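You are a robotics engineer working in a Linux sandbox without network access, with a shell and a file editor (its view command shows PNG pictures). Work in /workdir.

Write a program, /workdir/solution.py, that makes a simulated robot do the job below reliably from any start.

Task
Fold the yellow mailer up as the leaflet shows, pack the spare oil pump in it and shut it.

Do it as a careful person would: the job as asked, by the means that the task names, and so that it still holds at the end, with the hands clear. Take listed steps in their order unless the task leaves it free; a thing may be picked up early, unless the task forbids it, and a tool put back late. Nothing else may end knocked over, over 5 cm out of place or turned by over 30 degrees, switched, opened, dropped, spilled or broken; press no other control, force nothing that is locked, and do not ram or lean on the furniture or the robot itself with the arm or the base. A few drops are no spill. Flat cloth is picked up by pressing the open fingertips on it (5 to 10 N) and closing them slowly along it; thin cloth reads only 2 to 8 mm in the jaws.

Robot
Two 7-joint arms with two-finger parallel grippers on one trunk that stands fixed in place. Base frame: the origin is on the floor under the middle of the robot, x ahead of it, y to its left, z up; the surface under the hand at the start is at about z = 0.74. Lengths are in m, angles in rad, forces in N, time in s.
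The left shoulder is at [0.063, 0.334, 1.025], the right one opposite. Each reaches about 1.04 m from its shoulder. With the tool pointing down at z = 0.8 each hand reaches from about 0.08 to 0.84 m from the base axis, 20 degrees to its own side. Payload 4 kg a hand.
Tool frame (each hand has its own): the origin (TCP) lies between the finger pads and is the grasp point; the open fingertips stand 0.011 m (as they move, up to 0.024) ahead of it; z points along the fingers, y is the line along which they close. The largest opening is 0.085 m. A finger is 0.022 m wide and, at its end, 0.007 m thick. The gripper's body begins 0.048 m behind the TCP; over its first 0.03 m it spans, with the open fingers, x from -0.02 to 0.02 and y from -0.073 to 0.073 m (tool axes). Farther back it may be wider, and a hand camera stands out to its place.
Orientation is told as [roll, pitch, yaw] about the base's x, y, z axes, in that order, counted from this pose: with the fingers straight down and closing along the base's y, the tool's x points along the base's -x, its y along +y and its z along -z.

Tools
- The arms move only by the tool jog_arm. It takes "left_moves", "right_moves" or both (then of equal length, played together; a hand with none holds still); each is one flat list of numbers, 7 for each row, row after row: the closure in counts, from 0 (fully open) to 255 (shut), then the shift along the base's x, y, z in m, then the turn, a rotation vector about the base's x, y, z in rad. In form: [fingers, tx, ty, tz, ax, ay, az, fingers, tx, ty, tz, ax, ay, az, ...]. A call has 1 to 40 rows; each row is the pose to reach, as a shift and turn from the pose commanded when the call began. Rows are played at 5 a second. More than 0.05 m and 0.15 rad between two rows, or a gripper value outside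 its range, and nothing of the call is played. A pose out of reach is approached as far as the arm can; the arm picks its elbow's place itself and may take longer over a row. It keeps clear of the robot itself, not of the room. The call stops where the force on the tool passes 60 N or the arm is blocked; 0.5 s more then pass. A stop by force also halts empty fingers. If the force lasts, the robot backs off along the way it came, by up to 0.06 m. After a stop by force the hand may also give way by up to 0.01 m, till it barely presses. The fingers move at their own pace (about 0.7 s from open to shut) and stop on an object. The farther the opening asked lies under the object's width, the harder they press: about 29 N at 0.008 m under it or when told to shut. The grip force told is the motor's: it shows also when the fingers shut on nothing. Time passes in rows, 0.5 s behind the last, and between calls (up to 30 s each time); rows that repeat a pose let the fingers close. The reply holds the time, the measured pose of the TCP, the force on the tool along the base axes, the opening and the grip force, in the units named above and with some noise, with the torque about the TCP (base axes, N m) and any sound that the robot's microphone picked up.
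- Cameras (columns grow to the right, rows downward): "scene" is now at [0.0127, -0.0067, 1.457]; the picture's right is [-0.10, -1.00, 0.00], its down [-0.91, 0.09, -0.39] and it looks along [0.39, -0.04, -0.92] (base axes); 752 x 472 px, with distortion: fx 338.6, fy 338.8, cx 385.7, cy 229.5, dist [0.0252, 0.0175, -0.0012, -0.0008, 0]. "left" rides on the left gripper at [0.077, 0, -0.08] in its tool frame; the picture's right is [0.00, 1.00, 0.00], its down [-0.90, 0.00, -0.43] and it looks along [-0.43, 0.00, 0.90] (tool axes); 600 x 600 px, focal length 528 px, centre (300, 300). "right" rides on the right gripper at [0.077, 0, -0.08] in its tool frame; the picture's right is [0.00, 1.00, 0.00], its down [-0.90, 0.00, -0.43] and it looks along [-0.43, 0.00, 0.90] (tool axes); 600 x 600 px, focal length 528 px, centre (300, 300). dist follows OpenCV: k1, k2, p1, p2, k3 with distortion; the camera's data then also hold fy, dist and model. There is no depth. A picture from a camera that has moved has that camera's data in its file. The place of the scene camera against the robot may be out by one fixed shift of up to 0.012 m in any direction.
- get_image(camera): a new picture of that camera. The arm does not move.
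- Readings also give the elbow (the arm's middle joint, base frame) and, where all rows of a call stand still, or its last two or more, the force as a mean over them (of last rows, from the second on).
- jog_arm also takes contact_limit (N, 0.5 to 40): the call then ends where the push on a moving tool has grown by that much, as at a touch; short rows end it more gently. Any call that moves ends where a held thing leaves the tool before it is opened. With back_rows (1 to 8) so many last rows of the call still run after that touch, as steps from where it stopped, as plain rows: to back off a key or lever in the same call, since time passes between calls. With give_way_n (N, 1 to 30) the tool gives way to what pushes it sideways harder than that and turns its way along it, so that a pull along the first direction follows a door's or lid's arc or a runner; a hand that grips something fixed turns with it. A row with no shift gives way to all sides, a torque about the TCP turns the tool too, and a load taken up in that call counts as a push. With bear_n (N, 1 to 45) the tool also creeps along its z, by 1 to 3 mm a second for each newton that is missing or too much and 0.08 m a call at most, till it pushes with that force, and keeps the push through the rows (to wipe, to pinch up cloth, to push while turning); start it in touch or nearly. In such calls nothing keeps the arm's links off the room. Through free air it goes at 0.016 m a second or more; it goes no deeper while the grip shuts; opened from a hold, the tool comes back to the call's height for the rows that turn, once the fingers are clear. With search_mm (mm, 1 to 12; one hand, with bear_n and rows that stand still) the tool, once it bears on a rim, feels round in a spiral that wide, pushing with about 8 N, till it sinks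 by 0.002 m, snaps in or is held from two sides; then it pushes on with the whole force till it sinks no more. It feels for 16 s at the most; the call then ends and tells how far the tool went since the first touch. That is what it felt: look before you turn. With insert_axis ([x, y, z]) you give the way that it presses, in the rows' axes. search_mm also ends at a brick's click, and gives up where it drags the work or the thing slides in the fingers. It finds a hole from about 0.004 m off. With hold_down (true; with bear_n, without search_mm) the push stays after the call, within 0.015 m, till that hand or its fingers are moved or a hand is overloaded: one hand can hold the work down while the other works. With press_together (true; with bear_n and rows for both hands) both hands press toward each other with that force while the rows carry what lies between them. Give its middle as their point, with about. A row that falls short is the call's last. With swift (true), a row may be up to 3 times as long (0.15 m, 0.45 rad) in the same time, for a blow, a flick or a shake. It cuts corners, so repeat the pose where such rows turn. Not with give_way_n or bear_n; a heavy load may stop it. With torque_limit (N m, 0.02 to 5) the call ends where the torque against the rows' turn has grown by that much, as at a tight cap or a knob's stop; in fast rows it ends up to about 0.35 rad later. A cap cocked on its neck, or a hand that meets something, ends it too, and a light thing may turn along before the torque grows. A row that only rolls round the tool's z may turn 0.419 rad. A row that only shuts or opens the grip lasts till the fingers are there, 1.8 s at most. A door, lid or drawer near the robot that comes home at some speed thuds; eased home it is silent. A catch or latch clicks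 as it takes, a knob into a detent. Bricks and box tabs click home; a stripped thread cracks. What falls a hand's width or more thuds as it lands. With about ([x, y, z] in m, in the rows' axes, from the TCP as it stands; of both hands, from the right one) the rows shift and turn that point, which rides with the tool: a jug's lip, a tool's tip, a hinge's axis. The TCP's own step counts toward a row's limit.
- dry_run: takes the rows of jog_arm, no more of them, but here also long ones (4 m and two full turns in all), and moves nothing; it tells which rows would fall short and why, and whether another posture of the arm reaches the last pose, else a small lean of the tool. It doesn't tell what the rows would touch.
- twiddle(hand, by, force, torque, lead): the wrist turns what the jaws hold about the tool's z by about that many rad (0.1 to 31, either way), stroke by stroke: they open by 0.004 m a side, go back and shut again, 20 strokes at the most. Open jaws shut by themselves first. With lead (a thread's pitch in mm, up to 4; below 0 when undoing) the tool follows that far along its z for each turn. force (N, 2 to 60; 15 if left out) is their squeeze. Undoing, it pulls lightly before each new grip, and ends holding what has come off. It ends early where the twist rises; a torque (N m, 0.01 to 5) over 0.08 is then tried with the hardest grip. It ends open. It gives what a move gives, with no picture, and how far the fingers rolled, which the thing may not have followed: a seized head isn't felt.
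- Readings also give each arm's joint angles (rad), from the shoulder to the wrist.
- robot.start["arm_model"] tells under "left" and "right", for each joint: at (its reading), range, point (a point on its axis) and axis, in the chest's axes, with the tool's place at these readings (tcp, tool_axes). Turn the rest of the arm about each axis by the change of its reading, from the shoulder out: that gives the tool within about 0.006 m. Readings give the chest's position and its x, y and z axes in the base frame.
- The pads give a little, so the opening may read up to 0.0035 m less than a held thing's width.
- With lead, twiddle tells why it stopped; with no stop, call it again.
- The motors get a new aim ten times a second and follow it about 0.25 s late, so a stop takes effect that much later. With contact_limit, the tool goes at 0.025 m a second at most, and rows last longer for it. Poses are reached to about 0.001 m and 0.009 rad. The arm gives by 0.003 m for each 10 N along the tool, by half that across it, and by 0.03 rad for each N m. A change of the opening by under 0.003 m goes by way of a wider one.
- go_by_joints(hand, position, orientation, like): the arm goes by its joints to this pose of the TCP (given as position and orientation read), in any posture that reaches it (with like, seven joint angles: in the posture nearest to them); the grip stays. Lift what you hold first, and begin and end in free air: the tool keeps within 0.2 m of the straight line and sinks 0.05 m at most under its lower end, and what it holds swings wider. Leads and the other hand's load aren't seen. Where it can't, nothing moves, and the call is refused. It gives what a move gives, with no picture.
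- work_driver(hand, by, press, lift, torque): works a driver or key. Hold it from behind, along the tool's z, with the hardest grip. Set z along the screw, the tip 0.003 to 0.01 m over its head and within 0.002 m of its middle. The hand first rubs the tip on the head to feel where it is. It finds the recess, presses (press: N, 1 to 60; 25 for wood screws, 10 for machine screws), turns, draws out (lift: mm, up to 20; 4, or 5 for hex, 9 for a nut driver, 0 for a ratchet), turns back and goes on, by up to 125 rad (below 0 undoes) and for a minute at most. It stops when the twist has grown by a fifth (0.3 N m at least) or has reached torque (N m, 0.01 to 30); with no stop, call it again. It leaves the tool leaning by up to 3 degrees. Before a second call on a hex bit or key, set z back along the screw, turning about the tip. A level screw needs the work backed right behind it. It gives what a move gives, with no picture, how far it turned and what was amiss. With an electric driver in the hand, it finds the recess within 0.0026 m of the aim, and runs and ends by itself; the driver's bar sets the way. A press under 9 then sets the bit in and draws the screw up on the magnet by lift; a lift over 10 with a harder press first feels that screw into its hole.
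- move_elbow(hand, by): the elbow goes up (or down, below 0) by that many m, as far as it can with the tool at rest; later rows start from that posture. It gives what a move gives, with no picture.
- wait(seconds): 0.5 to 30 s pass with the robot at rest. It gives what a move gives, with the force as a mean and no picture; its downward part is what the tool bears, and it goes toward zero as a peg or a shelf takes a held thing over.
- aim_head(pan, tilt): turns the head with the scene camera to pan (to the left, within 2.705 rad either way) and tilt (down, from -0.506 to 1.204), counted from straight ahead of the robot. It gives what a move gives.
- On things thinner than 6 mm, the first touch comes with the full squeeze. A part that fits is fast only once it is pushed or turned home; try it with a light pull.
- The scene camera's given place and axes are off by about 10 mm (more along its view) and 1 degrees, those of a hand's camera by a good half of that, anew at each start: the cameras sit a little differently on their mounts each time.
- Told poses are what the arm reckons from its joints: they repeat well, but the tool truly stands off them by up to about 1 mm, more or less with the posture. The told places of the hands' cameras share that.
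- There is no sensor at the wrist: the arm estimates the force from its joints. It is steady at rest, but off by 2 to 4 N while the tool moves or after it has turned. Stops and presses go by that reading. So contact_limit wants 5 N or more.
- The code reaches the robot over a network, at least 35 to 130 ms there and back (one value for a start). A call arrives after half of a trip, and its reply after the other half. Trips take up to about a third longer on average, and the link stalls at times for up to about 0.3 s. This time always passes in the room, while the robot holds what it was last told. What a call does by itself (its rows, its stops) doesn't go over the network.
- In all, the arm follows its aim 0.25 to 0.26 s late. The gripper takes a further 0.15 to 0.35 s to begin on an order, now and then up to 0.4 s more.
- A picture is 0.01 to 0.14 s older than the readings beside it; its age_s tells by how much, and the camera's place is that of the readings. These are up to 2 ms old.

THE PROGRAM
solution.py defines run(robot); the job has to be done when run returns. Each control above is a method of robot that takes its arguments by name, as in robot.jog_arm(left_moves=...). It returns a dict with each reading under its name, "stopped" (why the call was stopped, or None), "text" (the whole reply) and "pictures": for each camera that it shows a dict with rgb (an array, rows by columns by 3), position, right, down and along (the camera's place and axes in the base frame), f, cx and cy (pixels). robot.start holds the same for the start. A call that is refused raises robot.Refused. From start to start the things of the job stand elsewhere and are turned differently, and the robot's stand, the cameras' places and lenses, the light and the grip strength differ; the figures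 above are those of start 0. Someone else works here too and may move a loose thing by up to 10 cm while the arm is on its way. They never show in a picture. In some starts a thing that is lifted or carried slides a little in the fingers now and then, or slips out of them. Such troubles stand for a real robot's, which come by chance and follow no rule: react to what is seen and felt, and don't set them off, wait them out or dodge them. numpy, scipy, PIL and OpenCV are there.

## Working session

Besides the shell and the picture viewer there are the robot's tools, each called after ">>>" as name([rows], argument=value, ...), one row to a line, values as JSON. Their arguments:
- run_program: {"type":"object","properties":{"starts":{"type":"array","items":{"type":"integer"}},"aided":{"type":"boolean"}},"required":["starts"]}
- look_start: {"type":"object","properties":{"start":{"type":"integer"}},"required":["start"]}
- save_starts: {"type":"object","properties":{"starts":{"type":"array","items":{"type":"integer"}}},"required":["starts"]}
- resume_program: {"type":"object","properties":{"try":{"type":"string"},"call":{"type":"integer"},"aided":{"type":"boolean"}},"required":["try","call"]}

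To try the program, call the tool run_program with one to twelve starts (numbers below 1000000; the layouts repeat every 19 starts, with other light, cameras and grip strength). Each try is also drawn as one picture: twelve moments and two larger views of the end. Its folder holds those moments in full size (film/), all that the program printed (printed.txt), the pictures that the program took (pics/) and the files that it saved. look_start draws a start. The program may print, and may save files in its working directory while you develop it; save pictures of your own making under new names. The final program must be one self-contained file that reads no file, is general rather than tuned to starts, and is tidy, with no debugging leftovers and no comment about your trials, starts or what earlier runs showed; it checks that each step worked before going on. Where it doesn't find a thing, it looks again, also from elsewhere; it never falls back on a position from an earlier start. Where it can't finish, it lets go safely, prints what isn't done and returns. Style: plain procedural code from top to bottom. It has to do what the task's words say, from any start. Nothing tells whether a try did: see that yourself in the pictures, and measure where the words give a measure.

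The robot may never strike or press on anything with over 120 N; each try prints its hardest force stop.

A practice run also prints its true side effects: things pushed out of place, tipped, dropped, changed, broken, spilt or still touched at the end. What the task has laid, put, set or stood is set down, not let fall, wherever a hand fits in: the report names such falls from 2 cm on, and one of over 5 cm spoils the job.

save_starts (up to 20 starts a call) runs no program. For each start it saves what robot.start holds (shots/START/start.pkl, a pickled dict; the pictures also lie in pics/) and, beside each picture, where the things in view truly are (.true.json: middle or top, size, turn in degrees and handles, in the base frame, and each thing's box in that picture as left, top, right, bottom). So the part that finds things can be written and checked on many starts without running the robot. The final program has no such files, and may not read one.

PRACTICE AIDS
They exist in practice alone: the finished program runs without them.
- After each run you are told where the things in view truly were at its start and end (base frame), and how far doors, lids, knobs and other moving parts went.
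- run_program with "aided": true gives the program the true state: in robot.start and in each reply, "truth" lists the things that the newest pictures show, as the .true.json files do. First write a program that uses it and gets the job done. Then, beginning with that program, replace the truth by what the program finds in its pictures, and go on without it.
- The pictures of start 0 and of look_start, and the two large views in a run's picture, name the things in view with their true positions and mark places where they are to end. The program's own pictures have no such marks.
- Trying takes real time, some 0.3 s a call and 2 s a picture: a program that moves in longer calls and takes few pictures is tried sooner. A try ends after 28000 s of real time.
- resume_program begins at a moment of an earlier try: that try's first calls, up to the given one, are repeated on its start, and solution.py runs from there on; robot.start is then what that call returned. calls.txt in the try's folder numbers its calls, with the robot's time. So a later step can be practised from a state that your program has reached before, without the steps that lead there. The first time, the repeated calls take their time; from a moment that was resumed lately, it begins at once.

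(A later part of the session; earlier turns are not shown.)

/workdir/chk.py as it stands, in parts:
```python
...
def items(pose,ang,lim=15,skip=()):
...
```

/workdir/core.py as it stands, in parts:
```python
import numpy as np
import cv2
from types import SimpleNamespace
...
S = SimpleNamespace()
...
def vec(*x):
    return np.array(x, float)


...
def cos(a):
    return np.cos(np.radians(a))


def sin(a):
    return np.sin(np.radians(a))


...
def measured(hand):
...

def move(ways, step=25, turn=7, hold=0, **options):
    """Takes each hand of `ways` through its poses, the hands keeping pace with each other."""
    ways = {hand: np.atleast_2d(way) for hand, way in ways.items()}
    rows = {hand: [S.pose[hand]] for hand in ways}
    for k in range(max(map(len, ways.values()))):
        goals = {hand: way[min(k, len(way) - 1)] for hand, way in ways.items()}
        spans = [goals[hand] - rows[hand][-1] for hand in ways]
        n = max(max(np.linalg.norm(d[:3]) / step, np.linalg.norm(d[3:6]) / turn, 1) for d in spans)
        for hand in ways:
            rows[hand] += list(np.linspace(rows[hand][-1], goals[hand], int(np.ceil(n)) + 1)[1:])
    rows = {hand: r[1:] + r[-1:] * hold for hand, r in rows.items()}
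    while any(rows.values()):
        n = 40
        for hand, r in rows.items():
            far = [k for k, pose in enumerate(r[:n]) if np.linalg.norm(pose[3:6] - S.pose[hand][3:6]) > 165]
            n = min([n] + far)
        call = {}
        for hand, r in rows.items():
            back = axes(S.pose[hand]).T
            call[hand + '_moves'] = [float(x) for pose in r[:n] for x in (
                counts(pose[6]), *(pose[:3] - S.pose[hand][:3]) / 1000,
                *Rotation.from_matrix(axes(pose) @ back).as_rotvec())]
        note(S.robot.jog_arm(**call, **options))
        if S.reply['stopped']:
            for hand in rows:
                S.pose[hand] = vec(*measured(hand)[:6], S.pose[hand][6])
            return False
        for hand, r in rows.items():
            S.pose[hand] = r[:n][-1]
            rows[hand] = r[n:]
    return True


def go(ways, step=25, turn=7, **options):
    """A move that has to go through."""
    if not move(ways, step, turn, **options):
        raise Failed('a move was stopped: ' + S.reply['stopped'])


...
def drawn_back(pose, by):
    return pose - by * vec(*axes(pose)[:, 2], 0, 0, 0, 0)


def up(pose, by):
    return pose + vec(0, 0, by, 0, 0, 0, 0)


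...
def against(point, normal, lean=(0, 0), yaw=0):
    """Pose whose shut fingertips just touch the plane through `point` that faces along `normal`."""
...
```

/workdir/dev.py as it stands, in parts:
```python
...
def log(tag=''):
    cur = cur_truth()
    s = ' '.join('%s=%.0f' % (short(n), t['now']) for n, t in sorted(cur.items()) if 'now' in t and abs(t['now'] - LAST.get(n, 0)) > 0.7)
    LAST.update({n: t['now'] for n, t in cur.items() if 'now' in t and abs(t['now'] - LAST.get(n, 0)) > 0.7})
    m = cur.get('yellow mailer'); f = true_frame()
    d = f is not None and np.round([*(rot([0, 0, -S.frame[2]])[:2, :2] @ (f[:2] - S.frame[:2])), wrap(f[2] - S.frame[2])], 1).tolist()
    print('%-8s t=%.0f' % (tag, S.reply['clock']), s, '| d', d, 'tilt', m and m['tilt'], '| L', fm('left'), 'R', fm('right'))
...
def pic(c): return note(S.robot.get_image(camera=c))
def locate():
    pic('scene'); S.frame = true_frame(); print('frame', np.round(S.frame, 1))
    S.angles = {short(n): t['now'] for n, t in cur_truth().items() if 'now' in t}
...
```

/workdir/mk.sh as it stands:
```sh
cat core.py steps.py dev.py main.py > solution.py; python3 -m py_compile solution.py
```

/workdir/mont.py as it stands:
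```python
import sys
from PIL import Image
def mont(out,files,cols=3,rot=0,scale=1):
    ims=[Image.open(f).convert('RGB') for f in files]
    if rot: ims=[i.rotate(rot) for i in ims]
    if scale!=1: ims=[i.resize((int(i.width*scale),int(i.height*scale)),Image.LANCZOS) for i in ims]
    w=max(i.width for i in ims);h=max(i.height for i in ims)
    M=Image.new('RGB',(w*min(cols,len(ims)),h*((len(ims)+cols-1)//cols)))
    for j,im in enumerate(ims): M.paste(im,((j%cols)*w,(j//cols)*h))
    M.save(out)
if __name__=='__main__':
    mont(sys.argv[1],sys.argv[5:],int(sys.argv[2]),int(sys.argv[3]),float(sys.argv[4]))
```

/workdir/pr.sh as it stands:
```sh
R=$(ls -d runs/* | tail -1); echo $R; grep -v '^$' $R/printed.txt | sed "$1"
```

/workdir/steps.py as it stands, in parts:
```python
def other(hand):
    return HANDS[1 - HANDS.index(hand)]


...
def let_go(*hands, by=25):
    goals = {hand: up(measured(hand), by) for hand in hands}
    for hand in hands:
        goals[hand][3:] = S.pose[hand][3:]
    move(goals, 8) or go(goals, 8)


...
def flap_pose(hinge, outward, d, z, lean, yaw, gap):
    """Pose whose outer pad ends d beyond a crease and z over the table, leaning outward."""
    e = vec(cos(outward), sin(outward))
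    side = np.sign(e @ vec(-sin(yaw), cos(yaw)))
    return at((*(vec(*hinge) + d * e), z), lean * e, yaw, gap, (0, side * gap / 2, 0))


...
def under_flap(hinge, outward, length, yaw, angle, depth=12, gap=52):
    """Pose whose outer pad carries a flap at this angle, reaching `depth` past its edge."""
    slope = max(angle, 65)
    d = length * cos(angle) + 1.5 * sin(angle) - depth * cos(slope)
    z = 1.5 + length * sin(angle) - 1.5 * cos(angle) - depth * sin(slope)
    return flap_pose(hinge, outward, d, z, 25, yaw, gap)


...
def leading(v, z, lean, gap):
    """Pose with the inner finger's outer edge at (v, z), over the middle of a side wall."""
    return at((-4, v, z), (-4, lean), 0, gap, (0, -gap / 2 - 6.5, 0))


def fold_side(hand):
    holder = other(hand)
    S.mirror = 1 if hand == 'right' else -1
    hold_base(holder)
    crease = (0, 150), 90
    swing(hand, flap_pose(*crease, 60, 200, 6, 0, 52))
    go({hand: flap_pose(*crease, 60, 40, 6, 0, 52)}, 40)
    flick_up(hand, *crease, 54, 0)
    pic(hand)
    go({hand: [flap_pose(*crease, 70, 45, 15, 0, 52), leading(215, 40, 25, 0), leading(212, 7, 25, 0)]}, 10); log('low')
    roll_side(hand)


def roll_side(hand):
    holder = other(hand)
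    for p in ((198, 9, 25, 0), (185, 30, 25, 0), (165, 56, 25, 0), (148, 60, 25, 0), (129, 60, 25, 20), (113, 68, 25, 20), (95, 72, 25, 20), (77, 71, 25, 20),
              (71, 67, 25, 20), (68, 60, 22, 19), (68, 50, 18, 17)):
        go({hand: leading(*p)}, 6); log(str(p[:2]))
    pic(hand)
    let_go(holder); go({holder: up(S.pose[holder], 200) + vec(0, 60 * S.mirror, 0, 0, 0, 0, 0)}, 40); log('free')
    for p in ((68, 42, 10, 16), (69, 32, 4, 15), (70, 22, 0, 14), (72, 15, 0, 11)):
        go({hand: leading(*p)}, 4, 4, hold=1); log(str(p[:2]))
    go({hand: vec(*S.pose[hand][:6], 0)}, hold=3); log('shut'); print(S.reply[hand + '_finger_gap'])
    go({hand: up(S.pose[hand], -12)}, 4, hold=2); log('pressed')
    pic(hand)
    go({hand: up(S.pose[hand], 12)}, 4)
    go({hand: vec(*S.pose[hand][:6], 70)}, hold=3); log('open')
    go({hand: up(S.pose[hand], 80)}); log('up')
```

View /workdir/v/a.png

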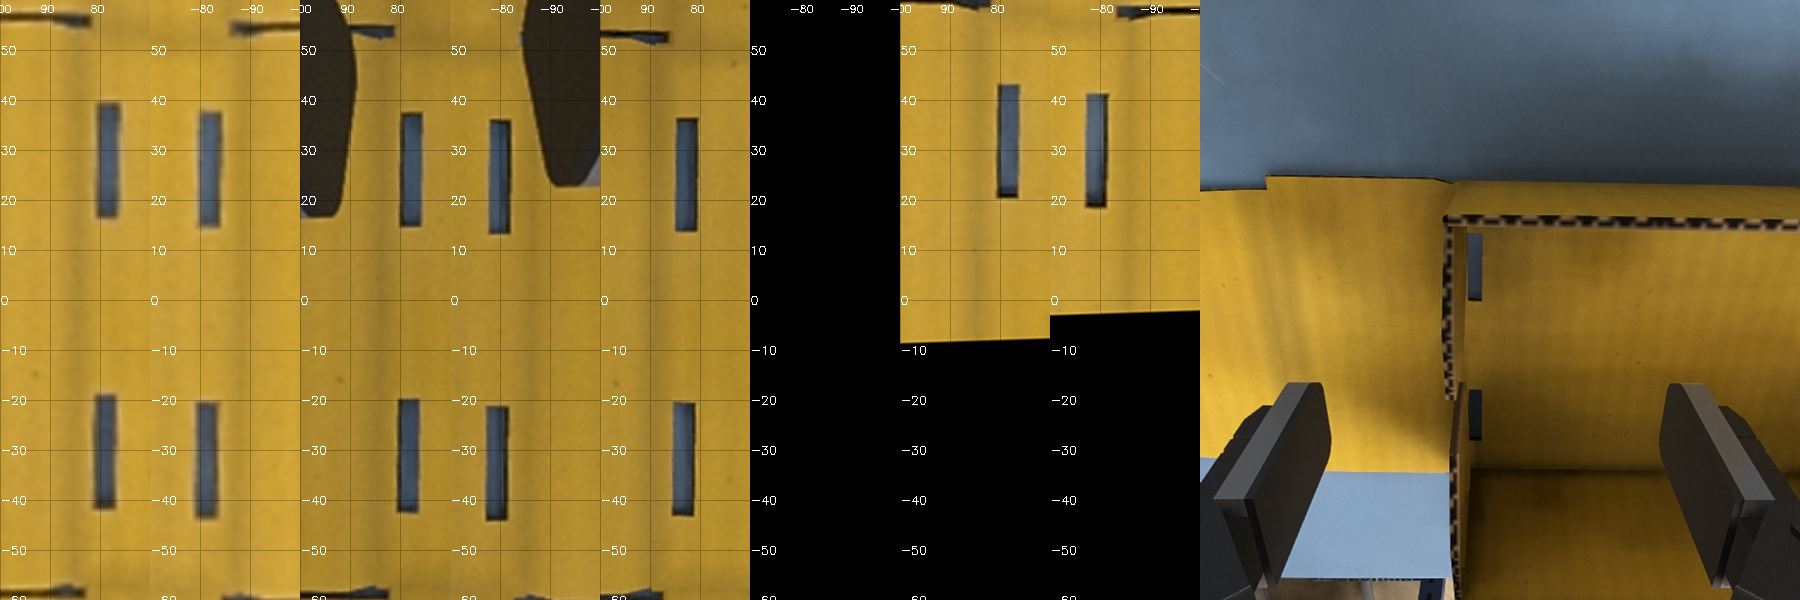

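```bash
cd /workdir && python3 - <<'E'
s=open('steps.py').read()
i=s.index("    for p in ((198, 9, 25, 0)"); j=s.index("    pic(hand)\n    let_go(holder)")
s=s[:i]+'''    def arc(radius, angle, lean=25, gap=0):
        return leading(88.5 + radius * cos(angle), 1.5 + radius * sin(angle), lean, gap)
    go({hand: [leading(198, 9, 25, 0), leading(187, 30, 25, 0)]}, 6); log('lift')
    for a in (35, 55, 75, 90, 105):
        go({hand: [arc(np.interp(b, [20, 60], [101, 93]), b) for b in (a - 10, a)]}, 8); log('arc %d' % a)
    go({hand: [arc(93, b) for b in (90, 75, 60, 45)] + [arc(70, 42, 30)]}, 12); log('back')
    for a in (55, 70, 85, 97):
        go({hand: arc(70, a, 30, 20)}, 6); log('tight %d' % a)
    for p in ((74, 69, 25, 20), (69, 65, 25, 20), (67, 59, 22, 19), (67, 50, 18, 18)):
        go({hand: leading(*p)}, 3); log(str(p[:2]))
'''+s[j:]
open('steps.py','w').write(s)
E
cat > main.py <<'E'
def main():
    locate(); S.pose['right'][6]=S.pose['left'][6]=0; S.pose['left'][2]-=12
    roll_side('right')
E
sh mk.sh
```

```text
(no output)
```

>>> resume_program(try="runs/026_start0", call=156, aided=true)

```text
start 0: the program ran to its end; ended at 408 s after 29 calls; force stops 0; side effects: none; picture: runs/030_start0/film.png
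truly, at the start (base frame, m): yellow mailer middle [0.459, 0.181, 0.741], turned -92.0 degrees; spare oil pump middle [0.448, -0.183, 0.757], turned 137.0 degrees; yellow mailer inside top [0.463, 0.181, 0.743], turned -92.0 degrees; yellow mailer left inner wall middle [0.466, 0.358, 0.741], turned to 0.0 degrees (shut 90.0, open 0.0); yellow mailer left wall top middle [0.465, 0.328, 0.741], turned to 0.0 degrees (shut 90.0, open 0.0); yellow mailer left outer wall middle [0.464, 0.297, 0.741], turned to -0.0 degrees (shut 90.0, open 0.0); yellow mailer right inner wall middle [0.451, 0.004, 0.741], turned to 0.0 degrees (shut 90.0, open 0.0); yellow mailer left back ear middle [0.546, 0.287, 0.741], turned to 0.0 degrees (shut 90.0, open 0.0); yellow mailer right wall top middle [0.452, 0.035, 0.741], turned to 0.0 degrees (shut 90.0, open 0.0); yellow mailer left front ear middle [0.381, 0.295, 0.741], turned to -0.0 degrees (shut 90.0, open 0.0); yellow mailer left lid wing middle [0.63, 0.271, 0.741], turned to 0.0 degrees (shut 90.0, open 0.0); yellow mailer right back ear middle [0.537, 0.068, 0.741], turned to 0.0 degrees (shut 90.0, open 0.0); yellow mailer right outer wall middle [0.454, 0.065, 0.741], turned to -0.0 degrees (shut 90.0, open 0.0); yellow mailer back wall middle [0.543, 0.178, 0.741], turned to -0.0 degrees (shut 90.0, open 0.0); yellow mailer right lid wing middle [0.622, 0.077, 0.741], turned to 0.0 degrees (shut 90.0, open 0.0); yellow mailer front wall middle [0.375, 0.185, 0.741], turned to 0.0 degrees (shut 90.0, open 0.0)
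truly, at the end (base frame, m): yellow mailer middle [0.455, 0.13, 0.741], turned 90.0 degrees; spare oil pump middle [0.448, -0.183, 0.757], turned 137.0 degrees; yellow mailer inside top [0.451, 0.13, 0.743], turned 90.0 degrees; yellow mailer left lid wing middle [0.383, 0.034, 0.852], turned to 0.1 degrees (shut 90.0, open 0.0); yellow mailer left front ear middle [0.489, 0.044, 0.77], turned to 86.2 degrees (shut 90.0, open 0.0); yellow mailer left back ear middle [0.419, 0.043, 0.771], turned to 84.4 degrees (shut 90.0, open 0.0); yellow mailer lid middle [0.384, 0.131, 0.851], turned to 0.6 degrees (shut 90.0, open 0.0); yellow mailer left outer wall middle [0.454, 0.014, 0.742], turned to 0.3 degrees (shut 90.0, open 0.0); yellow mailer left wall top middle [0.454, -0.016, 0.742], turned to -1.2 degrees (shut 90.0, open 0.0); yellow mailer tuck flap middle [0.379, 0.131, 0.929], turned to 13.6 degrees (shut 90.0, open 0.0); yellow mailer front wall middle [0.514, 0.13, 0.769], turned to 83.9 degrees (shut 90.0, open 0.0); yellow mailer back wall middle [0.394, 0.131, 0.769], turned to 82.1 degrees (shut 90.0, open 0.0); yellow mailer left inner wall middle [0.454, -0.046, 0.748], turned to 14.9 degrees (shut 90.0, open 0.0); yellow mailer right lid wing middle [0.384, 0.228, 0.852], turned to 0.4 degrees (shut 90.0, open 0.0); yellow mailer right front ear middle [0.49, 0.216, 0.77], turned to 88.2 degrees (shut 90.0, open 0.0); yellow mailer right back ear middle [0.42, 0.216, 0.771], turned to 88.8 degrees (shut 90.0, open 0.0)
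truly, parts that move: yellow mailer left inner wall turns from 90 (shut) to 0 (open) degrees: 0 at the start, 0 to 34.3 on the way, 14.9 at the end; yellow mailer left wall top turns from 90 (shut) to 0 (open) degrees: 0 at the start, -1.2 to 8.6 on the way, -1.2 at the end; yellow mailer left outer wall turns from 90 (shut) to 0 (open) degrees: -0 at the start, -0 to 0.6 on the way, 0.3 at the end; yellow mailer right inner wall turns from 90 (shut) to 0 (open) degrees: 0 at the start, 0 to 0 on the way, 0 at the end; yellow mailer left back ear turns from 90 (shut) to 0 (open) degrees: 0 at the start, 0 to 86.2 on the way, 84.4 at the end; yellow mailer right wall top turns from 90 (shut) to 0 (open) degrees: 0 at the start, -0.6 to 0 on the way, -0.6 at the end; yellow mailer left front ear turns from 90 (shut) to 0 (open) degrees: -0 at the start, -0 to 90.9 on the way, 86.2 at the end; yellow mailer left lid wing turns from 90 (shut) to 0 (open) degrees: 0 at the start, 0 to 0.1 on the way, 0.1 at the end
```

```bash
cd /workdir && sh pr.sh 's/tilt 0//' | cut -c1-200
```

```text
runs/030_start0
frame [453.8 129.2 180.1]
lift     t=368 bw=81 fw=83 lbe=86 lfe=86 liw=34 lwt=9 rbe=89 rfe=88 | d [-0.5, -0.8, 0.2]  | L [4, -5, 24] R [3, 2, -1]
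arc 35   t=369 liw=15 lwt=-1 | d [-0.5, -0.8, 0.2]  | L [4, -5, 24] R [3, -2, -4]
arc 55   t=371  | d [-0.5, -0.8, 0.2]  | L [4, -5, 25] R [3, -3, -4]
arc 75   t=373  | d [-0.5, -0.8, 0.2]  | L [4, -6, 25] R [2, -3, -3]
arc 90   t=374  | d [-0.5, -0.8, 0.2]  | L [4, -5, 25] R [3, -2, -3]
arc 105  t=376  | d [-0.5, -0.8, 0.2]  | L [4, -5, 25] R [3, -3, -4]
back     t=380  | d [-0.5, -0.8, 0.1]  | L [4, -5, 25] R [1, -1, -3]
tight 55 t=381  | d [-0.5, -0.8, 0.1]  | L [4, -5, 25] R [2, -1, -3]
tight 70 t=382  | d [-0.5, -0.8, 0.1]  | L [4, -5, 25] R [3, -2, -2]
tight 85 t=384  | d [-0.5, -0.8, 0.1]  | L [3, -5, 25] R [3, -2, -3]
tight 97 t=385  | d [-0.5, -0.8, 0.1]  | L [3, -5, 25] R [3, -4, -4]
(74, 69) t=386  | d [-0.5, -0.8, 0.1]  | L [4, -4, 24] R [3, -3, -4]
(69, 65) t=387  | d [-0.5, -0.8, 0.1]  | L [3, -5, 24] R [3, -2, -3]
(67, 59) t=389  | d [-0.8, -0.7, 0.1]  | L [4, -4, 24] R [3, -3, -3]
(67, 50) t=390  | d [-0.8, -0.7, 0.1]  | L [4, -5, 24] R [4, -2, -3]
free     t=394 tf=14 | d [0.1, -1.1, -0.1]  | L [1, -4, 3] R [2, -2, -2]
(68, 42) t=395  | d [0.1, -1.1, -0.1]  | L [1, -4, 4] R [4, -3, -2]
(69, 32) t=396  | d [0.1, -1.1, -0.1]  | L [1, -4, 3] R [4, -2, -3]
(70, 22) t=398  | d [0.1, -1.1, -0.1]  | L [1, -4, 3] R [5, -4, -4]
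(72, 15) t=399  | d [0.1, -1.1, -0.1]  | L [1, -4, 3] R [4, -2, -2]
shut     t=401 lfe=90 | d [-0.4, -0.8, -0.1]  | L [0, -4, 3] R [5, -3, -2]
0.0029
pressed  t=403 bw=83 fw=85 lfe=91 | d [-0.4, -0.8, -0.1]  | L [0, -4, 4] R [9, 0, 12]
open     t=406 bw=82 fw=84 lbe=84 lfe=86 | d [-0.9, -1.1, -0.1]  | L [0, -4, 4] R [2, -3, -3]
up       t=408  | d [-0.9, -1.1, -0.1]  | L [1, -3, 4] R [3, -3, -3]
```

```bash
cd /workdir && python3 - <<'E'
s=open('steps.py').read()
i=s.index("    def arc(radius, angle"); j=s.index("    for a in (55, 70, 85, 97)")
s=s[:i]+'''    def arc(radius, angle, lean=25, gap=0):
        return leading(88.5 + radius * cos(angle), 1.5 + radius * sin(angle), lean, gap)

    def carry(angle):
        return flap_pose((0, 88.5), 90, 90 * cos(angle), 1.5 + 90 * sin(angle), 25, 0, np.interp(angle, [25, 70], [52, 30]))
    crease = (0, 150), 90
    go({hand: [flap_pose(*crease, 67, 30, 25, 0, 52), flap_pose(*crease, 60, 3.5, 25, 0, 52)]}, 10)
    go({hand: [under_flap(*crease, 54, 0, a) for a in np.arange(17, 63, 5)]}); log('lift')
    for a in (45, 65, 85, 105):
        go({hand: [carry(b) for b in np.arange(a - 15, a + 1, 5)]}, 8); log('arc %d' % a)
    go({hand: [carry(b) for b in np.arange(95, 54, -10)]}, 12); log('back')
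    go({hand: [drawn_back(S.pose[hand], 35), leading(175, 110, 30, 20), arc(70, 40, 30, 20) + vec(0, -15 * S.mirror, 0, 0, 0, 0, 0), arc(70, 42, 30, 20)]}, 15); log('in')
'''+s[j:]
s=s.replace("""    go({hand: [flap_pose(*crease, 70, 45, 15, 0, 52), leading(215, 40, 25, 0), leading(212, 7, 25, 0)]}, 10); log('low')\n""","")
open('steps.py','w').write(s)
E
sed -i "s/S.pose\['right'\]\[6\]=S.pose\['left'\]\[6\]=0/S.pose['left'][6]=0/" main.py; sh mk.sh
```

```text
(no output)
```

>>> resume_program(try="runs/026_start0", call=154, aided=true)

```text
start 0: the program ran to its end; ended at 409 s after 28 calls; force stops 0; side effects: spares mailer left side is still touched; spares mailer left roll is still touched; spares mailer left inner is still touched; picture: runs/031_start0/film.png
truly, at the start (base frame, m): yellow mailer middle [0.459, 0.181, 0.741], turned -92.0 degrees; spare oil pump middle [0.448, -0.183, 0.757], turned 137.0 degrees; yellow mailer inside top [0.463, 0.181, 0.743], turned -92.0 degrees; yellow mailer left inner wall middle [0.466, 0.358, 0.741], turned to 0.0 degrees (shut 90.0, open 0.0); yellow mailer left wall top middle [0.465, 0.328, 0.741], turned to 0.0 degrees (shut 90.0, open 0.0); yellow mailer left outer wall middle [0.464, 0.297, 0.741], turned to -0.0 degrees (shut 90.0, open 0.0); yellow mailer right inner wall middle [0.451, 0.004, 0.741], turned to 0.0 degrees (shut 90.0, open 0.0); yellow mailer left back ear middle [0.546, 0.287, 0.741], turned to 0.0 degrees (shut 90.0, open 0.0); yellow mailer right wall top middle [0.452, 0.035, 0.741], turned to 0.0 degrees (shut 90.0, open 0.0); yellow mailer left front ear middle [0.381, 0.295, 0.741], turned to -0.0 degrees (shut 90.0, open 0.0); yellow mailer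 left lid wing middle [0.63, 0.271, 0.741], turned to 0.0 degrees (shut 90.0, open 0.0); yellow mailer right back ear middle [0.537, 0.068, 0.741], turned to 0.0 degrees (shut 90.0, open 0.0); yellow mailer right outer wall middle [0.454, 0.065, 0.741], turned to -0.0 degrees (shut 90.0, open 0.0); yellow mailer back wall middle [0.543, 0.178, 0.741], turned to -0.0 degrees (shut 90.0, open 0.0); yellow mailer right lid wing middle [0.622, 0.077, 0.741], turned to 0.0 degrees (shut 90.0, open 0.0); yellow mailer front wall middle [0.375, 0.185, 0.741], turned to 0.0 degrees (shut 90.0, open 0.0)
truly, at the end (base frame, m): yellow mailer middle [0.454, 0.132, 0.741], turned 90.0 degrees; spare oil pump middle [0.448, -0.183, 0.757], turned 137.0 degrees; yellow mailer left wall top middle [0.455, 0.045, 0.797], turned to 81.8 degrees (shut 90.0, open 0.0); yellow mailer left outer wall middle [0.455, 0.042, 0.769], turned to 87.0 degrees (shut 90.0, open 0.0); yellow mailer left inner wall middle [0.454, 0.073, 0.789], turned to 30.8 degrees (shut 90.0, open 0.0); yellow mailer left front ear middle [0.49, 0.047, 0.771], turned to 88.9 degrees (shut 90.0, open 0.0); yellow mailer front wall middle [0.514, 0.133, 0.768], turned to 82.6 degrees (shut 90.0, open 0.0); yellow mailer left lid wing middle [0.384, 0.035, 0.852], turned to 0.1 degrees (shut 90.0, open 0.0); yellow mailer back wall middle [0.394, 0.132, 0.769], turned to 82.2 degrees (shut 90.0, open 0.0); yellow mailer lid middle [0.383, 0.132, 0.851], turned to 0.6 degrees (shut 90.0, open 0.0); yellow mailer tuck flap middle [0.379, 0.132, 0.929], turned to 13.6 degrees (shut 90.0, open 0.0); yellow mailer right lid wing middle [0.382, 0.229, 0.852], turned to 0.4 degrees (shut 90.0, open 0.0); yellow mailer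 right front ear middle [0.489, 0.218, 0.771], turned to 88.2 degrees (shut 90.0, open 0.0); yellow mailer right back ear middle [0.418, 0.217, 0.771], turned to 88.8 degrees (shut 90.0, open 0.0); yellow mailer right outer wall middle [0.453, 0.248, 0.742], turned to 0.2 degrees (shut 90.0, open 0.0); yellow mailer right wall top middle [0.453, 0.279, 0.742], turned to -0.5 degrees (shut 90.0, open 0.0)
truly, parts that move: yellow mailer left inner wall turns from 90 (shut) to 0 (open) degrees: 0 at the start, 0 to 39.5 on the way, 30.8 at the end; yellow mailer left wall top turns from 90 (shut) to 0 (open) degrees: 0 at the start, -0.4 to 81.8 on the way, 81.8 at the end; yellow mailer left outer wall turns from 90 (shut) to 0 (open) degrees: -0 at the start, -0.1 to 93.3 on the way, 87 at the end; yellow mailer right inner wall turns from 90 (shut) to 0 (open) degrees: 0 at the start, 0 to 0.5 on the way, 0.5 at the end; yellow mailer left back ear turns from 90 (shut) to 0 (open) degrees: 0 at the start, 0 to 106.3 on the way, 106.3 at the end; yellow mailer right wall top turns from 90 (shut) to 0 (open) degrees: 0 at the start, -0.6 to 0 on the way, -0.5 at the end; yellow mailer left front ear turns from 90 (shut) to 0 (open) degrees: -0 at the start, -0 to 120 on the way, 88.9 at the end; yellow mailer left lid wing turns from 90 (shut) to 0 (open) degrees: 0 at the start, 0 to 0.1 on the way, 0.1 at the end
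```

```bash
cd /workdir && sh pr.sh 's/tilt 0//' | cut -c1-200
```

```text
runs/031_start0
frame [453.7 129.2 180.2]
lift     t=367 bw=81 fw=83 lbe=86 lfe=86 liw=32 low=11 lwt=10 rbe=89 rfe=88 | d [-0.2, 0.0, -0.1]  | L [5, -3, 25] R [2, 0, -4]
arc 45   t=369 low=30 | d [-0.2, 0.0, -0.1]  | L [4, -4, 25] R [3, -1, -4]
arc 65   t=371 liw=29 low=51 lwt=9 | d [-0.2, 0.0, -0.2]  | L [4, -4, 25] R [4, -1, -3]
arc 85   t=372 liw=28 low=72 lwt=8 | d [-0.2, 0.0, -0.2]  | L [4, -4, 25] R [3, 1, 0]
arc 105  t=374 lbe=90 lfe=90 liw=29 low=90 lwt=10 tf=14 | d [-0.2, 0.0, -0.2]  | L [4, -4, 25] R [4, 1, -3]
back     t=377 lbe=86 lfe=86 liw=17 low=49 lwt=2 | d [-0.2, 0.0, -0.2]  | L [4, -4, 25] R [3, -4, -3]
in       t=380 liw=27 low=42 lwt=6 | d [-0.2, 0.0, -0.2]  | L [4, -4, 25] R [4, 0, 0]
tight 55 t=382 liw=19 low=56 lwt=3 | d [-0.2, 0.0, -0.2]  | L [4, -4, 25] R [2, -2, -3]
tight 70 t=383 low=69 | d [-0.2, 0.0, -0.2]  | L [4, -4, 25] R [4, -1, -4]
tight 85 t=384 lbe=88 lfe=88 low=82 | d [-0.2, 0.0, -0.2]  | L [4, -4, 25] R [3, -1, -2]
tight 97 t=386 lbe=93 lfe=94 low=91 lwt=6 | d [-0.5, 0.0, -0.2]  | L [4, -4, 25] R [3, 0, 0]
(74, 69) t=387 lbe=103 lfe=107 liw=23 low=92 lwt=10 | d [-0.5, 0.0, -0.2]  | L [4, -4, 25] R [5, 0, 1]
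(69, 65) t=388 liw=30 lwt=15 | d [-0.5, 0.0, -0.2]  | L [4, -4, 25] R [6, -1, 7]
(67, 59) t=390 liw=32 | d [-0.5, 0.0, -0.2]  | L [4, -4, 25] R [3, -1, 7]
(67, 50) t=391 lbe=106 lfe=110 liw=28 lwt=16 | d [-0.5, 0.0, -0.2]  | L [4, -4, 25] R [2, 1, 6]
free     t=395  | d [-0.5, -0.7, -0.2]  | L [1, -4, 4] R [3, 0, 5]
(68, 42) t=396 lfe=115 low=93 lwt=24 | d [-0.7, -2.8, 0.1]  | L [1, -5, 4] R [5, 2, 13]
(69, 32) t=398 lfe=120 liw=17 lwt=54 | d [-0.7, -3.2, 0.1]  | L [1, -4, 3] R [6, 1, 19]
(70, 22) t=399 lfe=89 liw=21 low=88 lwt=77 | d [-0.7, -3.2, 0.1]  | L [0, -4, 4] R [4, -3, 7]
(72, 15) t=400 liw=34 low=86 lwt=78 | d [-0.7, -3.2, 0.1]  | L [0, -4, 4] R [5, -4, 8]
shut     t=406 lwt=79 | d [-0.5, -3.0, 0.2]  | L [0, -4, 4] R [4, -4, 5]
0.0353
pressed  t=408 bw=82 lfe=92 liw=31 low=89 | d [-0.5, -3.0, 0.2]  | L [0, -3, 4] R [8, -1, 24]
   STOPPED stopped in row 3 (right hand): the held thing left the tool; the commanded pose is now the measured one
   TEXT [('stopped in row 3 (right hand)', 'the held thing left the tool; the commanded pose is now the measured one')]
Traceback (most recent call last):
  File "solution.py", line 480, in run
    try: main()
         ~~~~^^
  File "solution.py", line 494, in main
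    roll_side('right')
    ~~~~~~~~~^^^^^^^^^
  File "solution.py", line 434, in roll_side
    go({hand: up(S.pose[hand], 12)}, 4)
    ~~^^^^^^^^^^^^^^^^^^^^^^^^^^^^^^^^^
  File "solution.py", line 109, in go
    raise Failed('a move was stopped: ' + S.reply['stopped'])
<run_path>.Failed: a move was stopped: stopped in row 3 (right hand): the held thing left the tool; the commanded pose is now the measured one
   J [0.199, 0.361, 0.047, 1.606, -0.176, 1.258, -0.096] [0.834, 0.874, 0.194, 1.405, -0.248, 0.925, -0.553] elbows [0.2072, 0.3061, 1.4182] [0.2823, -0.0939, 1.294]
exc      t=409 lfe=89 low=87 lwt=82 | d [-0.5, -3.0, 0.2]  | L [0, -3, 4] R [3, -1, -1]
```

```bash
cd /workdir && ls runs/031_start0/pics runs/031_start0/film | tr '\n' ' '; python3 mont.py v/a.png 2 0 1 $(ls runs/031_start0/pics/*right.png)
```

```text
runs/031_start0/film: 00_340s.png 01_340s.png 02_360s.png 03_360s.png 04_363s.png 05_363s.png 06_383s.png 07_383s.png 08_406s.png 09_406s.png 10_409s.png 11_409s.png  runs/031_start0/pics: 198_scene.json 198_scene.png 216_right.json 216_right.png 226_right.json 226_right.png 
```

View /workdir/v/a.png

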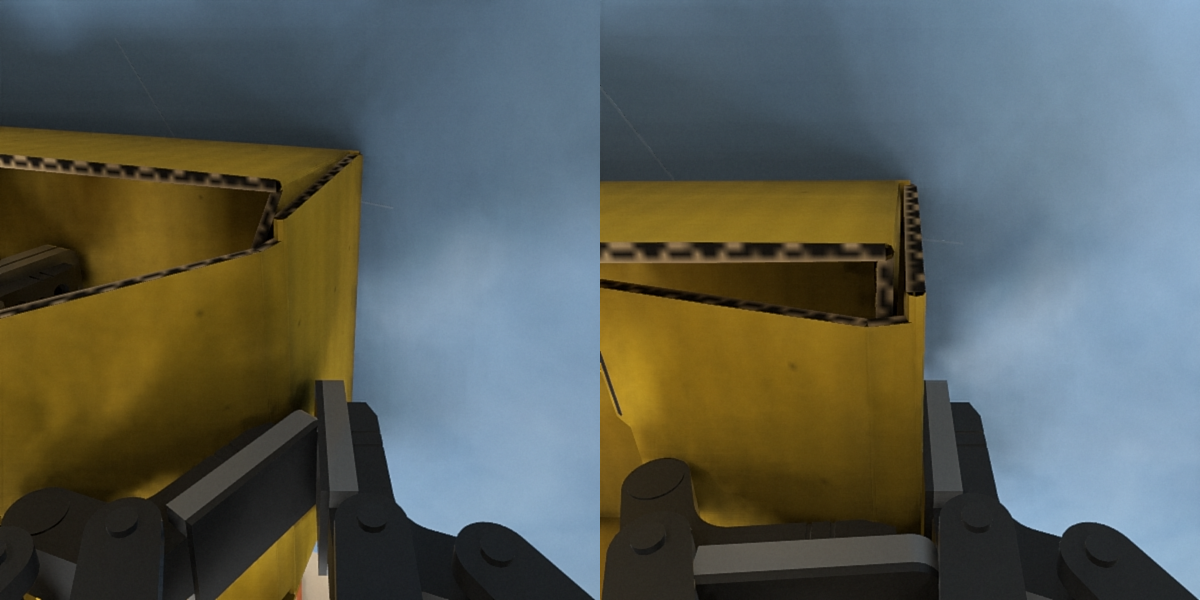

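```bash
cd /workdir && python3 - <<'E'
s=open('steps.py').read()
i=s.index("def roll_side(hand):")
s=s[:i]+'''def on_inner_wall(outer, top, inner, d, lean, off=0):
    """Shut fingertips on the inner wall, d from its crease, with the side's three creases at these angles."""
    point = vec(-4, 88.5, 1.5)
    for length, slope in zip((55.2, 6.3, d), np.cumsum((outer, top, inner))):
        point += length * vec(0, cos(slope), sin(slope))
    normal = vec(0, sin(slope), -cos(slope))
    return against(point + (1.5 + off) * normal, normal, (-4, lean), 0)


def roll_side(hand):
    holder = other(hand)

    def carry(angle):
        return flap_pose((0, 88.5), 90, 90 * cos(angle), 1.5 + 90 * sin(angle), 25, 0, np.interp(angle, [25, 70], [52, 30]))
    crease = (0, 150), 90
    go({hand: [flap_pose(*crease, 67, 30, 25, 0, 52), flap_pose(*crease, 60, 3.5, 25, 0, 52)]}, 10)
    go({hand: [under_flap(*crease, 54, 0, a) for a in np.arange(17, 63, 5)] + [carry(a) for a in np.arange(30, 106, 5)]}); log('arc')
    go({hand: [carry(a) for a in np.arange(95, 54, -10)]}, 12); log('back')
    go({hand: [drawn_back(S.pose[hand], 35), leading(180, 110, 35, 0), on_inner_wall(49, 2, 17, 10, 35, 25)]}, 15)
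    go({hand: [on_inner_wall(a, 5, 20, 10, 35) for a in np.arange(49, 90, 5)]}); log('up')
    for t in (15, 30, 45, 60, 75, 90):
        go({hand: on_inner_wall(91, t, 30, 14, np.interp(t, [15, 90], [25, 5]))}, 3); log('top %d' % t)
    pic(hand)
    go({hand: [on_inner_wall(*a, 14, 20) for a in np.linspace((91, 85, 30), (52, 48, 17), 6)] + [on_inner_wall(52, 48, 17, 14, 25, 10)]}, 10); log('rel')


def pinch_side(hand):
    holder = other(hand)
    for p in ((125, 90, 25, 60), (100, 85, 25, 60), (80, 80, 25, 60), (60, 70, 25, 60), (44, 58, 25, 60), (43, 55, 25, 46)):
        go({hand: leading(*p)}, 6); log(str(p[:2]))
    pic(hand)
    let_go(holder); go({holder: up(S.pose[holder], 200) + vec(0, 60 * S.mirror, 0, 0, 0, 0, 0)}, 40); log('free')
    for p in ((42, 42, 17, 44), (47, 29, 8, 37), (59, 21, 0, 24), (68, 19, 0, 15), (72, 18, 0, 11)):
        go({hand: leading(*p)}, 4, 4, hold=1); log(str(p[:2]))
    go({hand: vec(*S.pose[hand][:6], 0)}, hold=3); log('shut'); print(S.reply[hand + '_finger_gap'])
    go({hand: up(S.pose[hand], -12)}, 4, hold=2); log('pressed')
    pic(hand)
    go({hand: vec(*S.pose[hand][:6], 30)}, hold=3); log('open')
    go({hand: vec(*up(S.pose[hand], 12)[:6], 70)}, hold=3); log('open')
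    go({hand: up(S.pose[hand], 80)}); log('up')
'''
s=s.replace("    roll_side(hand)\n","    roll_side(hand)\n    pinch_side(hand)\n",1)
open('steps.py','w').write(s)
E
echo "    pinch_side('right')" >> main.py; sh mk.sh
```

```text
(no output)
```

>>> resume_program(try="runs/026_start0", call=154, aided=true)

```text
start 0: the program ran to its end; ended at 409 s after 26 calls; force stops 0; side effects: spares mailer left side is still touched; spares mailer left inner is still touched; picture: runs/032_start0/film.png
truly, at the start (base frame, m): yellow mailer middle [0.459, 0.181, 0.741], turned -92.0 degrees; spare oil pump middle [0.448, -0.183, 0.757], turned 137.0 degrees; yellow mailer inside top [0.463, 0.181, 0.743], turned -92.0 degrees; yellow mailer left inner wall middle [0.466, 0.358, 0.741], turned to 0.0 degrees (shut 90.0, open 0.0); yellow mailer left wall top middle [0.465, 0.328, 0.741], turned to 0.0 degrees (shut 90.0, open 0.0); yellow mailer left outer wall middle [0.464, 0.297, 0.741], turned to -0.0 degrees (shut 90.0, open 0.0); yellow mailer right inner wall middle [0.451, 0.004, 0.741], turned to 0.0 degrees (shut 90.0, open 0.0); yellow mailer left back ear middle [0.546, 0.287, 0.741], turned to 0.0 degrees (shut 90.0, open 0.0); yellow mailer right wall top middle [0.452, 0.035, 0.741], turned to 0.0 degrees (shut 90.0, open 0.0); yellow mailer left front ear middle [0.381, 0.295, 0.741], turned to -0.0 degrees (shut 90.0, open 0.0); yellow mailer left lid wing middle [0.63, 0.271, 0.741], turned to 0.0 degrees (shut 90.0, open 0.0); yellow mailer right back ear middle [0.537, 0.068, 0.741], turned to 0.0 degrees (shut 90.0, open 0.0); yellow mailer right outer wall middle [0.454, 0.065, 0.741], turned to -0.0 degrees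 (shut 90.0, open 0.0); yellow mailer back wall middle [0.543, 0.178, 0.741], turned to -0.0 degrees (shut 90.0, open 0.0); yellow mailer right lid wing middle [0.622, 0.077, 0.741], turned to 0.0 degrees (shut 90.0, open 0.0); yellow mailer front wall middle [0.375, 0.185, 0.741], turned to 0.0 degrees (shut 90.0, open 0.0)
truly, at the end (base frame, m): yellow mailer middle [0.455, 0.13, 0.741], turned 89.0 degrees; spare oil pump middle [0.448, -0.183, 0.757], turned 137.0 degrees; yellow mailer inside top [0.451, 0.13, 0.743], turned 89.0 degrees; yellow mailer left inner wall middle [0.455, 0.057, 0.774], turned to 87.5 degrees (shut 90.0, open 0.0); yellow mailer left wall top middle [0.454, 0.044, 0.798], turned to 71.2 degrees (shut 90.0, open 0.0); yellow mailer left outer wall middle [0.454, 0.041, 0.769], turned to 88.5 degrees (shut 90.0, open 0.0); yellow mailer left front ear middle [0.49, 0.045, 0.771], turned to 89.2 degrees (shut 90.0, open 0.0); yellow mailer front wall middle [0.515, 0.13, 0.768], turned to 82.5 degrees (shut 90.0, open 0.0); yellow mailer left lid wing middle [0.382, 0.034, 0.852], turned to 0.1 degrees (shut 90.0, open 0.0); yellow mailer back wall middle [0.395, 0.131, 0.769], turned to 81.8 degrees (shut 90.0, open 0.0); yellow mailer lid middle [0.383, 0.131, 0.85], turned to 0.4 degrees (shut 90.0, open 0.0); yellow mailer tuck flap middle [0.379, 0.131, 0.928], turned to 13.6 degrees (shut 90.0, open 0.0); yellow mailer right lid wing middle [0.384, 0.228, 0.852], turned to 0.4 degrees (shut 90.0, open 0.0); yellow mailer right front ear middle [0.491, 0.216, 0.771], turned to 88.1 degrees (shut 90.0, open 0.0); yellow mailer right back ear middle [0.42, 0.216, 0.771], turned to 88.7 degrees (shut 90.0, open 0.0); yellow mailer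 right outer wall middle [0.456, 0.246, 0.742], turned to 0.1 degrees (shut 90.0, open 0.0)
truly, parts that move: yellow mailer left inner wall turns from 90 (shut) to 0 (open) degrees: 0 at the start, 0 to 87.5 on the way, 87.5 at the end; yellow mailer left wall top turns from 90 (shut) to 0 (open) degrees: 0 at the start, -0.4 to 77.5 on the way, 71.2 at the end; yellow mailer left outer wall turns from 90 (shut) to 0 (open) degrees: -0 at the start, -0 to 92.3 on the way, 88.5 at the end; yellow mailer right inner wall turns from 90 (shut) to 0 (open) degrees: 0 at the start, 0 to 0 on the way, 0 at the end; yellow mailer left back ear turns from 90 (shut) to 0 (open) degrees: 0 at the start, 0 to 103.9 on the way, 100.3 at the end; yellow mailer right wall top turns from 90 (shut) to 0 (open) degrees: 0 at the start, -0.6 to 0 on the way, -0.6 at the end; yellow mailer left front ear turns from 90 (shut) to 0 (open) degrees: -0 at the start, -0 to 107.4 on the way, 89.2 at the end; yellow mailer left lid wing turns from 90 (shut) to 0 (open) degrees: 0 at the start, 0 to 0.1 on the way, 0.1 at the end
```

```bash
cd /workdir && sh pr.sh 's/tilt 0//' | cut -c1-200
```

```text
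runs/032_start0
frame [453.7 129.2 180.2]
arc      t=370 bw=81 fw=83 lbe=90 lfe=90 liw=29 low=90 lwt=10 rbe=89 rfe=88 tf=14 | d [-0.2, 0.0, -0.2]  | L [4, -4, 25] R [4, -1, -2]
back     t=374 lbe=86 lfe=86 liw=17 low=49 lwt=2 | d [-0.2, 0.0, -0.2]  | L [4, -5, 25] R [4, -1, -2]
up       t=380 lbe=89 lfe=89 low=89 | d [-0.2, 0.0, -0.2]  | L [4, -4, 25] R [1, -1, -3]
top 15   t=381 lbe=95 lfe=97 liw=26 low=91 lwt=9 | d [-0.2, 0.0, -0.2]  | L [4, -4, 25] R [4, 0, -2]
top 30   t=382 lbe=104 lfe=107 liw=34 low=92 lwt=15 | d [-0.2, 0.0, -0.2]  | L [4, -4, 25] R [4, 2, 2]
top 45   t=384 liw=36 lwt=28 | d [-0.2, 0.0, -0.2]  | L [3, -4, 25] R [5, 0, 1]
top 60   t=385 lwt=40 | d [-0.2, 0.0, -0.2]  | L [4, -3, 25] R [5, 1, 2]
top 75   t=386 lbe=102 lfe=106 liw=34 lwt=52 | d [-0.5, 0.0, -0.2]  | L [3, -3, 24] R [5, -2, 2]
top 90   t=387 lbe=100 lfe=103 liw=32 lwt=68 | d [-0.5, 0.0, -0.2]  | L [3, -3, 25] R [4, -2, 3]
rel      t=390 lfe=86 liw=17 low=52 lwt=34 | d [-0.5, 0.0, -0.2]  | L [4, -4, 26] R [3, -1, -2]
(125, 90) t=392  | d [-0.5, 0.0, -0.2]  | L [4, -4, 25] R [2, -3, -3]
(100, 85) t=393 low=61 lwt=39 | d [-0.5, 0.0, -0.2]  | L [4, -4, 25] R [2, -3, -2]
(80, 80) t=394 liw=21 low=71 lwt=47 | d [-0.5, 0.0, -0.2]  | L [4, -4, 25] R [3, -3, -3]
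(60, 70) t=396 lfe=88 liw=25 low=84 lwt=57 | d [-0.5, 0.0, -0.2]  | L [4, -4, 25] R [4, -2, -1]
(44, 58) t=397 lfe=90 liw=31 low=90 lwt=67 | d [-0.5, 0.0, -0.2]  | L [5, -4, 25] R [3, -2, -2]
(43, 55) t=399 lfe=89 liw=32 low=88 lwt=72 | d [-0.5, 0.0, -0.2]  | L [4, -4, 25] R [3, -3, -2]
free     t=403 lwt=73 | d [-0.5, -0.2, -0.2]  | L [-1, -2, 4] R [5, -3, -3]
(42, 42) t=405 liw=42 lwt=78 | d [-0.5, 0.2, -0.2]  | L [0, -2, 4] R [2, -2, 0]
(47, 29) t=407 liw=60 lwt=76 | d [-0.7, -0.7, -0.3]  | L [0, -2, 4] R [3, -4, -1]
   STOPPED stopped in row 3 (right hand): the held thing left the tool; the commanded pose is now the measured one
   TEXT [('stopped in row 3 (right hand)', 'the held thing left the tool; the commanded pose is now the measured one')]
Traceback (most recent call last):
  File "solution.py", line 493, in run
    try: main()
         ~~~~^^
  File "solution.py", line 508, in main
    pinch_side('right')
    ~~~~~~~~~~^^^^^^^^^
  File "solution.py", line 443, in pinch_side
    go({hand: leading(*p)}, 4, 4, hold=1); log(str(p[:2]))
    ~~^^^^^^^^^^^^^^^^^^^^^^^^^^^^^^^^^^^
  File "solution.py", line 109, in go
    raise Failed('a move was stopped: ' + S.reply['stopped'])
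<run_path>.Failed: a move was stopped: stopped in row 3 (right hand): the held thing left the tool; the commanded pose is now the measured one
   J [0.199, 0.36, 0.047, 1.607, -0.176, 1.258, -0.096] [0.86, 0.883, 0.234, 1.386, -0.278, 0.953, -0.534] elbows [0.2069, 0.3061, 1.418] [0.2769, -0.0859, 1.2911]
exc      t=409 bw=82 liw=88 low=88 lwt=71 | d [-1.5, -1.0, -1.0]  | L [0, -3, 4] R [4, -2, -2]
```

```bash
cd /workdir && python3 - <<'E'
s=open('core.py').read()
s=s.replace("import numpy as np\n","import re\n\nimport numpy as np\n")
s=s.replace("def move(ways, step=25, turn=7, hold=0, **options):","def move(ways, step=25, turn=7, hold=0, carrying=False, **options):")
old=s[s.index("        if S.reply['stopped']:\n            for hand in rows:"):s.index("def go(")]
new='''        stop = S.reply['stopped']
        for hand, r in rows.items():
            S.pose[hand] = vec(*measured(hand)[:6], S.pose[hand][6]) if stop else r[:n][-1]
        if stop:
            slips += 1
            if carrying or 'left the tool' not in stop or slips > 4:
                return False
            n = int(re.search(r'row (\\d+)', stop)[1]) - 1
        rows = {hand: r[n:] for hand, r in rows.items()}
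    return True


'''
s=s.replace(old,new).replace("    while any(rows.values()):","    slips = 0\n    while any(rows.values()):")
open('core.py','w').write(s)
s=open('steps.py').read()
s=s.replace("for t in (15, 30, 45, 60, 75, 90):\n        go({hand: on_inner_wall(91, t, 30, 14, np.interp(t, [15, 90], [25, 5]))}, 3)","for t in (15, 45, 75, 90, 100, 110):\n        go({hand: on_inner_wall(91, t, 30, 14, np.interp(t, [15, 100], [25, 0]))}, 3)")
s=s.replace("np.linspace((91, 85, 30), (52, 48, 17), 6)","np.linspace((91, 95, 30), (52, 48, 17), 6)")
open('steps.py','w').write(s)
E
sh mk.sh
```

```text
(no output)
```

>>> resume_program(try="runs/026_start0", call=154, aided=true)

```text
start 0: the program ran to its end; ended at 425 s after 34 calls; force stops 0; side effects: none; picture: runs/033_start0/film.png
truly, at the start (base frame, m): yellow mailer middle [0.459, 0.181, 0.741], turned -92.0 degrees; spare oil pump middle [0.448, -0.183, 0.757], turned 137.0 degrees; yellow mailer inside top [0.463, 0.181, 0.743], turned -92.0 degrees; yellow mailer left inner wall middle [0.466, 0.358, 0.741], turned to 0.0 degrees (shut 90.0, open 0.0); yellow mailer left wall top middle [0.465, 0.328, 0.741], turned to 0.0 degrees (shut 90.0, open 0.0); yellow mailer left outer wall middle [0.464, 0.297, 0.741], turned to -0.0 degrees (shut 90.0, open 0.0); yellow mailer right inner wall middle [0.451, 0.004, 0.741], turned to 0.0 degrees (shut 90.0, open 0.0); yellow mailer left back ear middle [0.546, 0.287, 0.741], turned to 0.0 degrees (shut 90.0, open 0.0); yellow mailer right wall top middle [0.452, 0.035, 0.741], turned to 0.0 degrees (shut 90.0, open 0.0); yellow mailer left front ear middle [0.381, 0.295, 0.741], turned to -0.0 degrees (shut 90.0, open 0.0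); yellow mailer left lid wing middle [0.63, 0.271, 0.741], turned to 0.0 degrees (shut 90.0, open 0.0); yellow mailer right back ear middle [0.537, 0.068, 0.741], turned to 0.0 degrees (shut 90.0, open 0.0); yellow mailer right outer wall middle [0.454, 0.065, 0.741], turned to -0.0 degrees (shut 90.0, open 0.0); yellow mailer back wall middle [0.543, 0.178, 0.741], turned to -0.0 degrees (shut 90.0, open 0.0); yellow mailer right lid wing middle [0.622, 0.077, 0.741], turned to 0.0 degrees (shut 90.0, open 0.0); yellow mailer front wall middle [0.375, 0.185, 0.741], turned to 0.0 degrees (shut 90.0, open 0.0)
truly, at the end (base frame, m): yellow mailer middle [0.455, 0.13, 0.741], turned 90.0 degrees; spare oil pump middle [0.448, -0.183, 0.757], turned 137.0 degrees; yellow mailer inside top [0.451, 0.13, 0.743], turned 90.0 degrees; yellow mailer left inner wall middle [0.454, 0.034, 0.801], turned to 64.3 degrees (shut 90.0, open 0.0); yellow mailer left lid wing middle [0.384, 0.033, 0.852], turned to 0.1 degrees (shut 90.0, open 0.0); yellow mailer left wall top middle [0.454, 0.009, 0.789], turned to 44.1 degrees (shut 90.0, open 0.0); yellow mailer left front ear middle [0.49, 0.043, 0.771], turned to 86.1 degrees (shut 90.0, open 0.0); yellow mailer left outer wall middle [0.454, 0.025, 0.763], turned to 52.3 degrees (shut 90.0, open 0.0); yellow mailer lid middle [0.384, 0.13, 0.851], turned to 0.4 degrees (shut 90.0, open 0.0); yellow mailer tuck flap middle [0.38, 0.13, 0.929], turned to 13.5 degrees (shut 90.0, open 0.0); yellow mailer front wall middle [0.514, 0.13, 0.768], turned to 82.7 degrees (shut 90.0, open 0.0); yellow mailer back wall middle [0.394, 0.13, 0.769], turned to 82.5 degrees (shut 90.0, open 0.0); yellow mailer right lid wing middle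 [0.384, 0.227, 0.852], turned to 0.3 degrees (shut 90.0, open 0.0); yellow mailer right front ear middle [0.49, 0.216, 0.771], turned to 87.9 degrees (shut 90.0, open 0.0); yellow mailer right back ear middle [0.419, 0.216, 0.771], turned to 88.6 degrees (shut 90.0, open 0.0); yellow mailer right outer wall middle [0.455, 0.246, 0.742], turned to 0.2 degrees (shut 90.0, open 0.0)
truly, parts that move: yellow mailer left inner wall turns from 90 (shut) to 0 (open) degrees: 0 at the start, 0 to 110.2 on the way, 64.3 at the end; yellow mailer left wall top turns from 90 (shut) to 0 (open) degrees: 0 at the start, -0.4 to 78.2 on the way, 44.1 at the end; yellow mailer left outer wall turns from 90 (shut) to 0 (open) degrees: -0 at the start, -0 to 92.2 on the way, 52.3 at the end; yellow mailer right inner wall turns from 90 (shut) to 0 (open) degrees: 0 at the start, 0 to 0 on the way, 0 at the end; yellow mailer left back ear turns from 90 (shut) to 0 (open) degrees: 0 at the start, 0 to 102.6 on the way, 99.3 at the end; yellow mailer right wall top turns from 90 (shut) to 0 (open) degrees: 0 at the start, -0.6 to 0 on the way, -0.6 at the end; yellow mailer left front ear turns from 90 (shut) to 0 (open) degrees: -0 at the start, -0 to 105.6 on the way, 86.1 at the end; yellow mailer left lid wing turns from 90 (shut) to 0 (open) degrees: 0 at the start, 0 to 0.1 on the way, 0.1 at the end
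```

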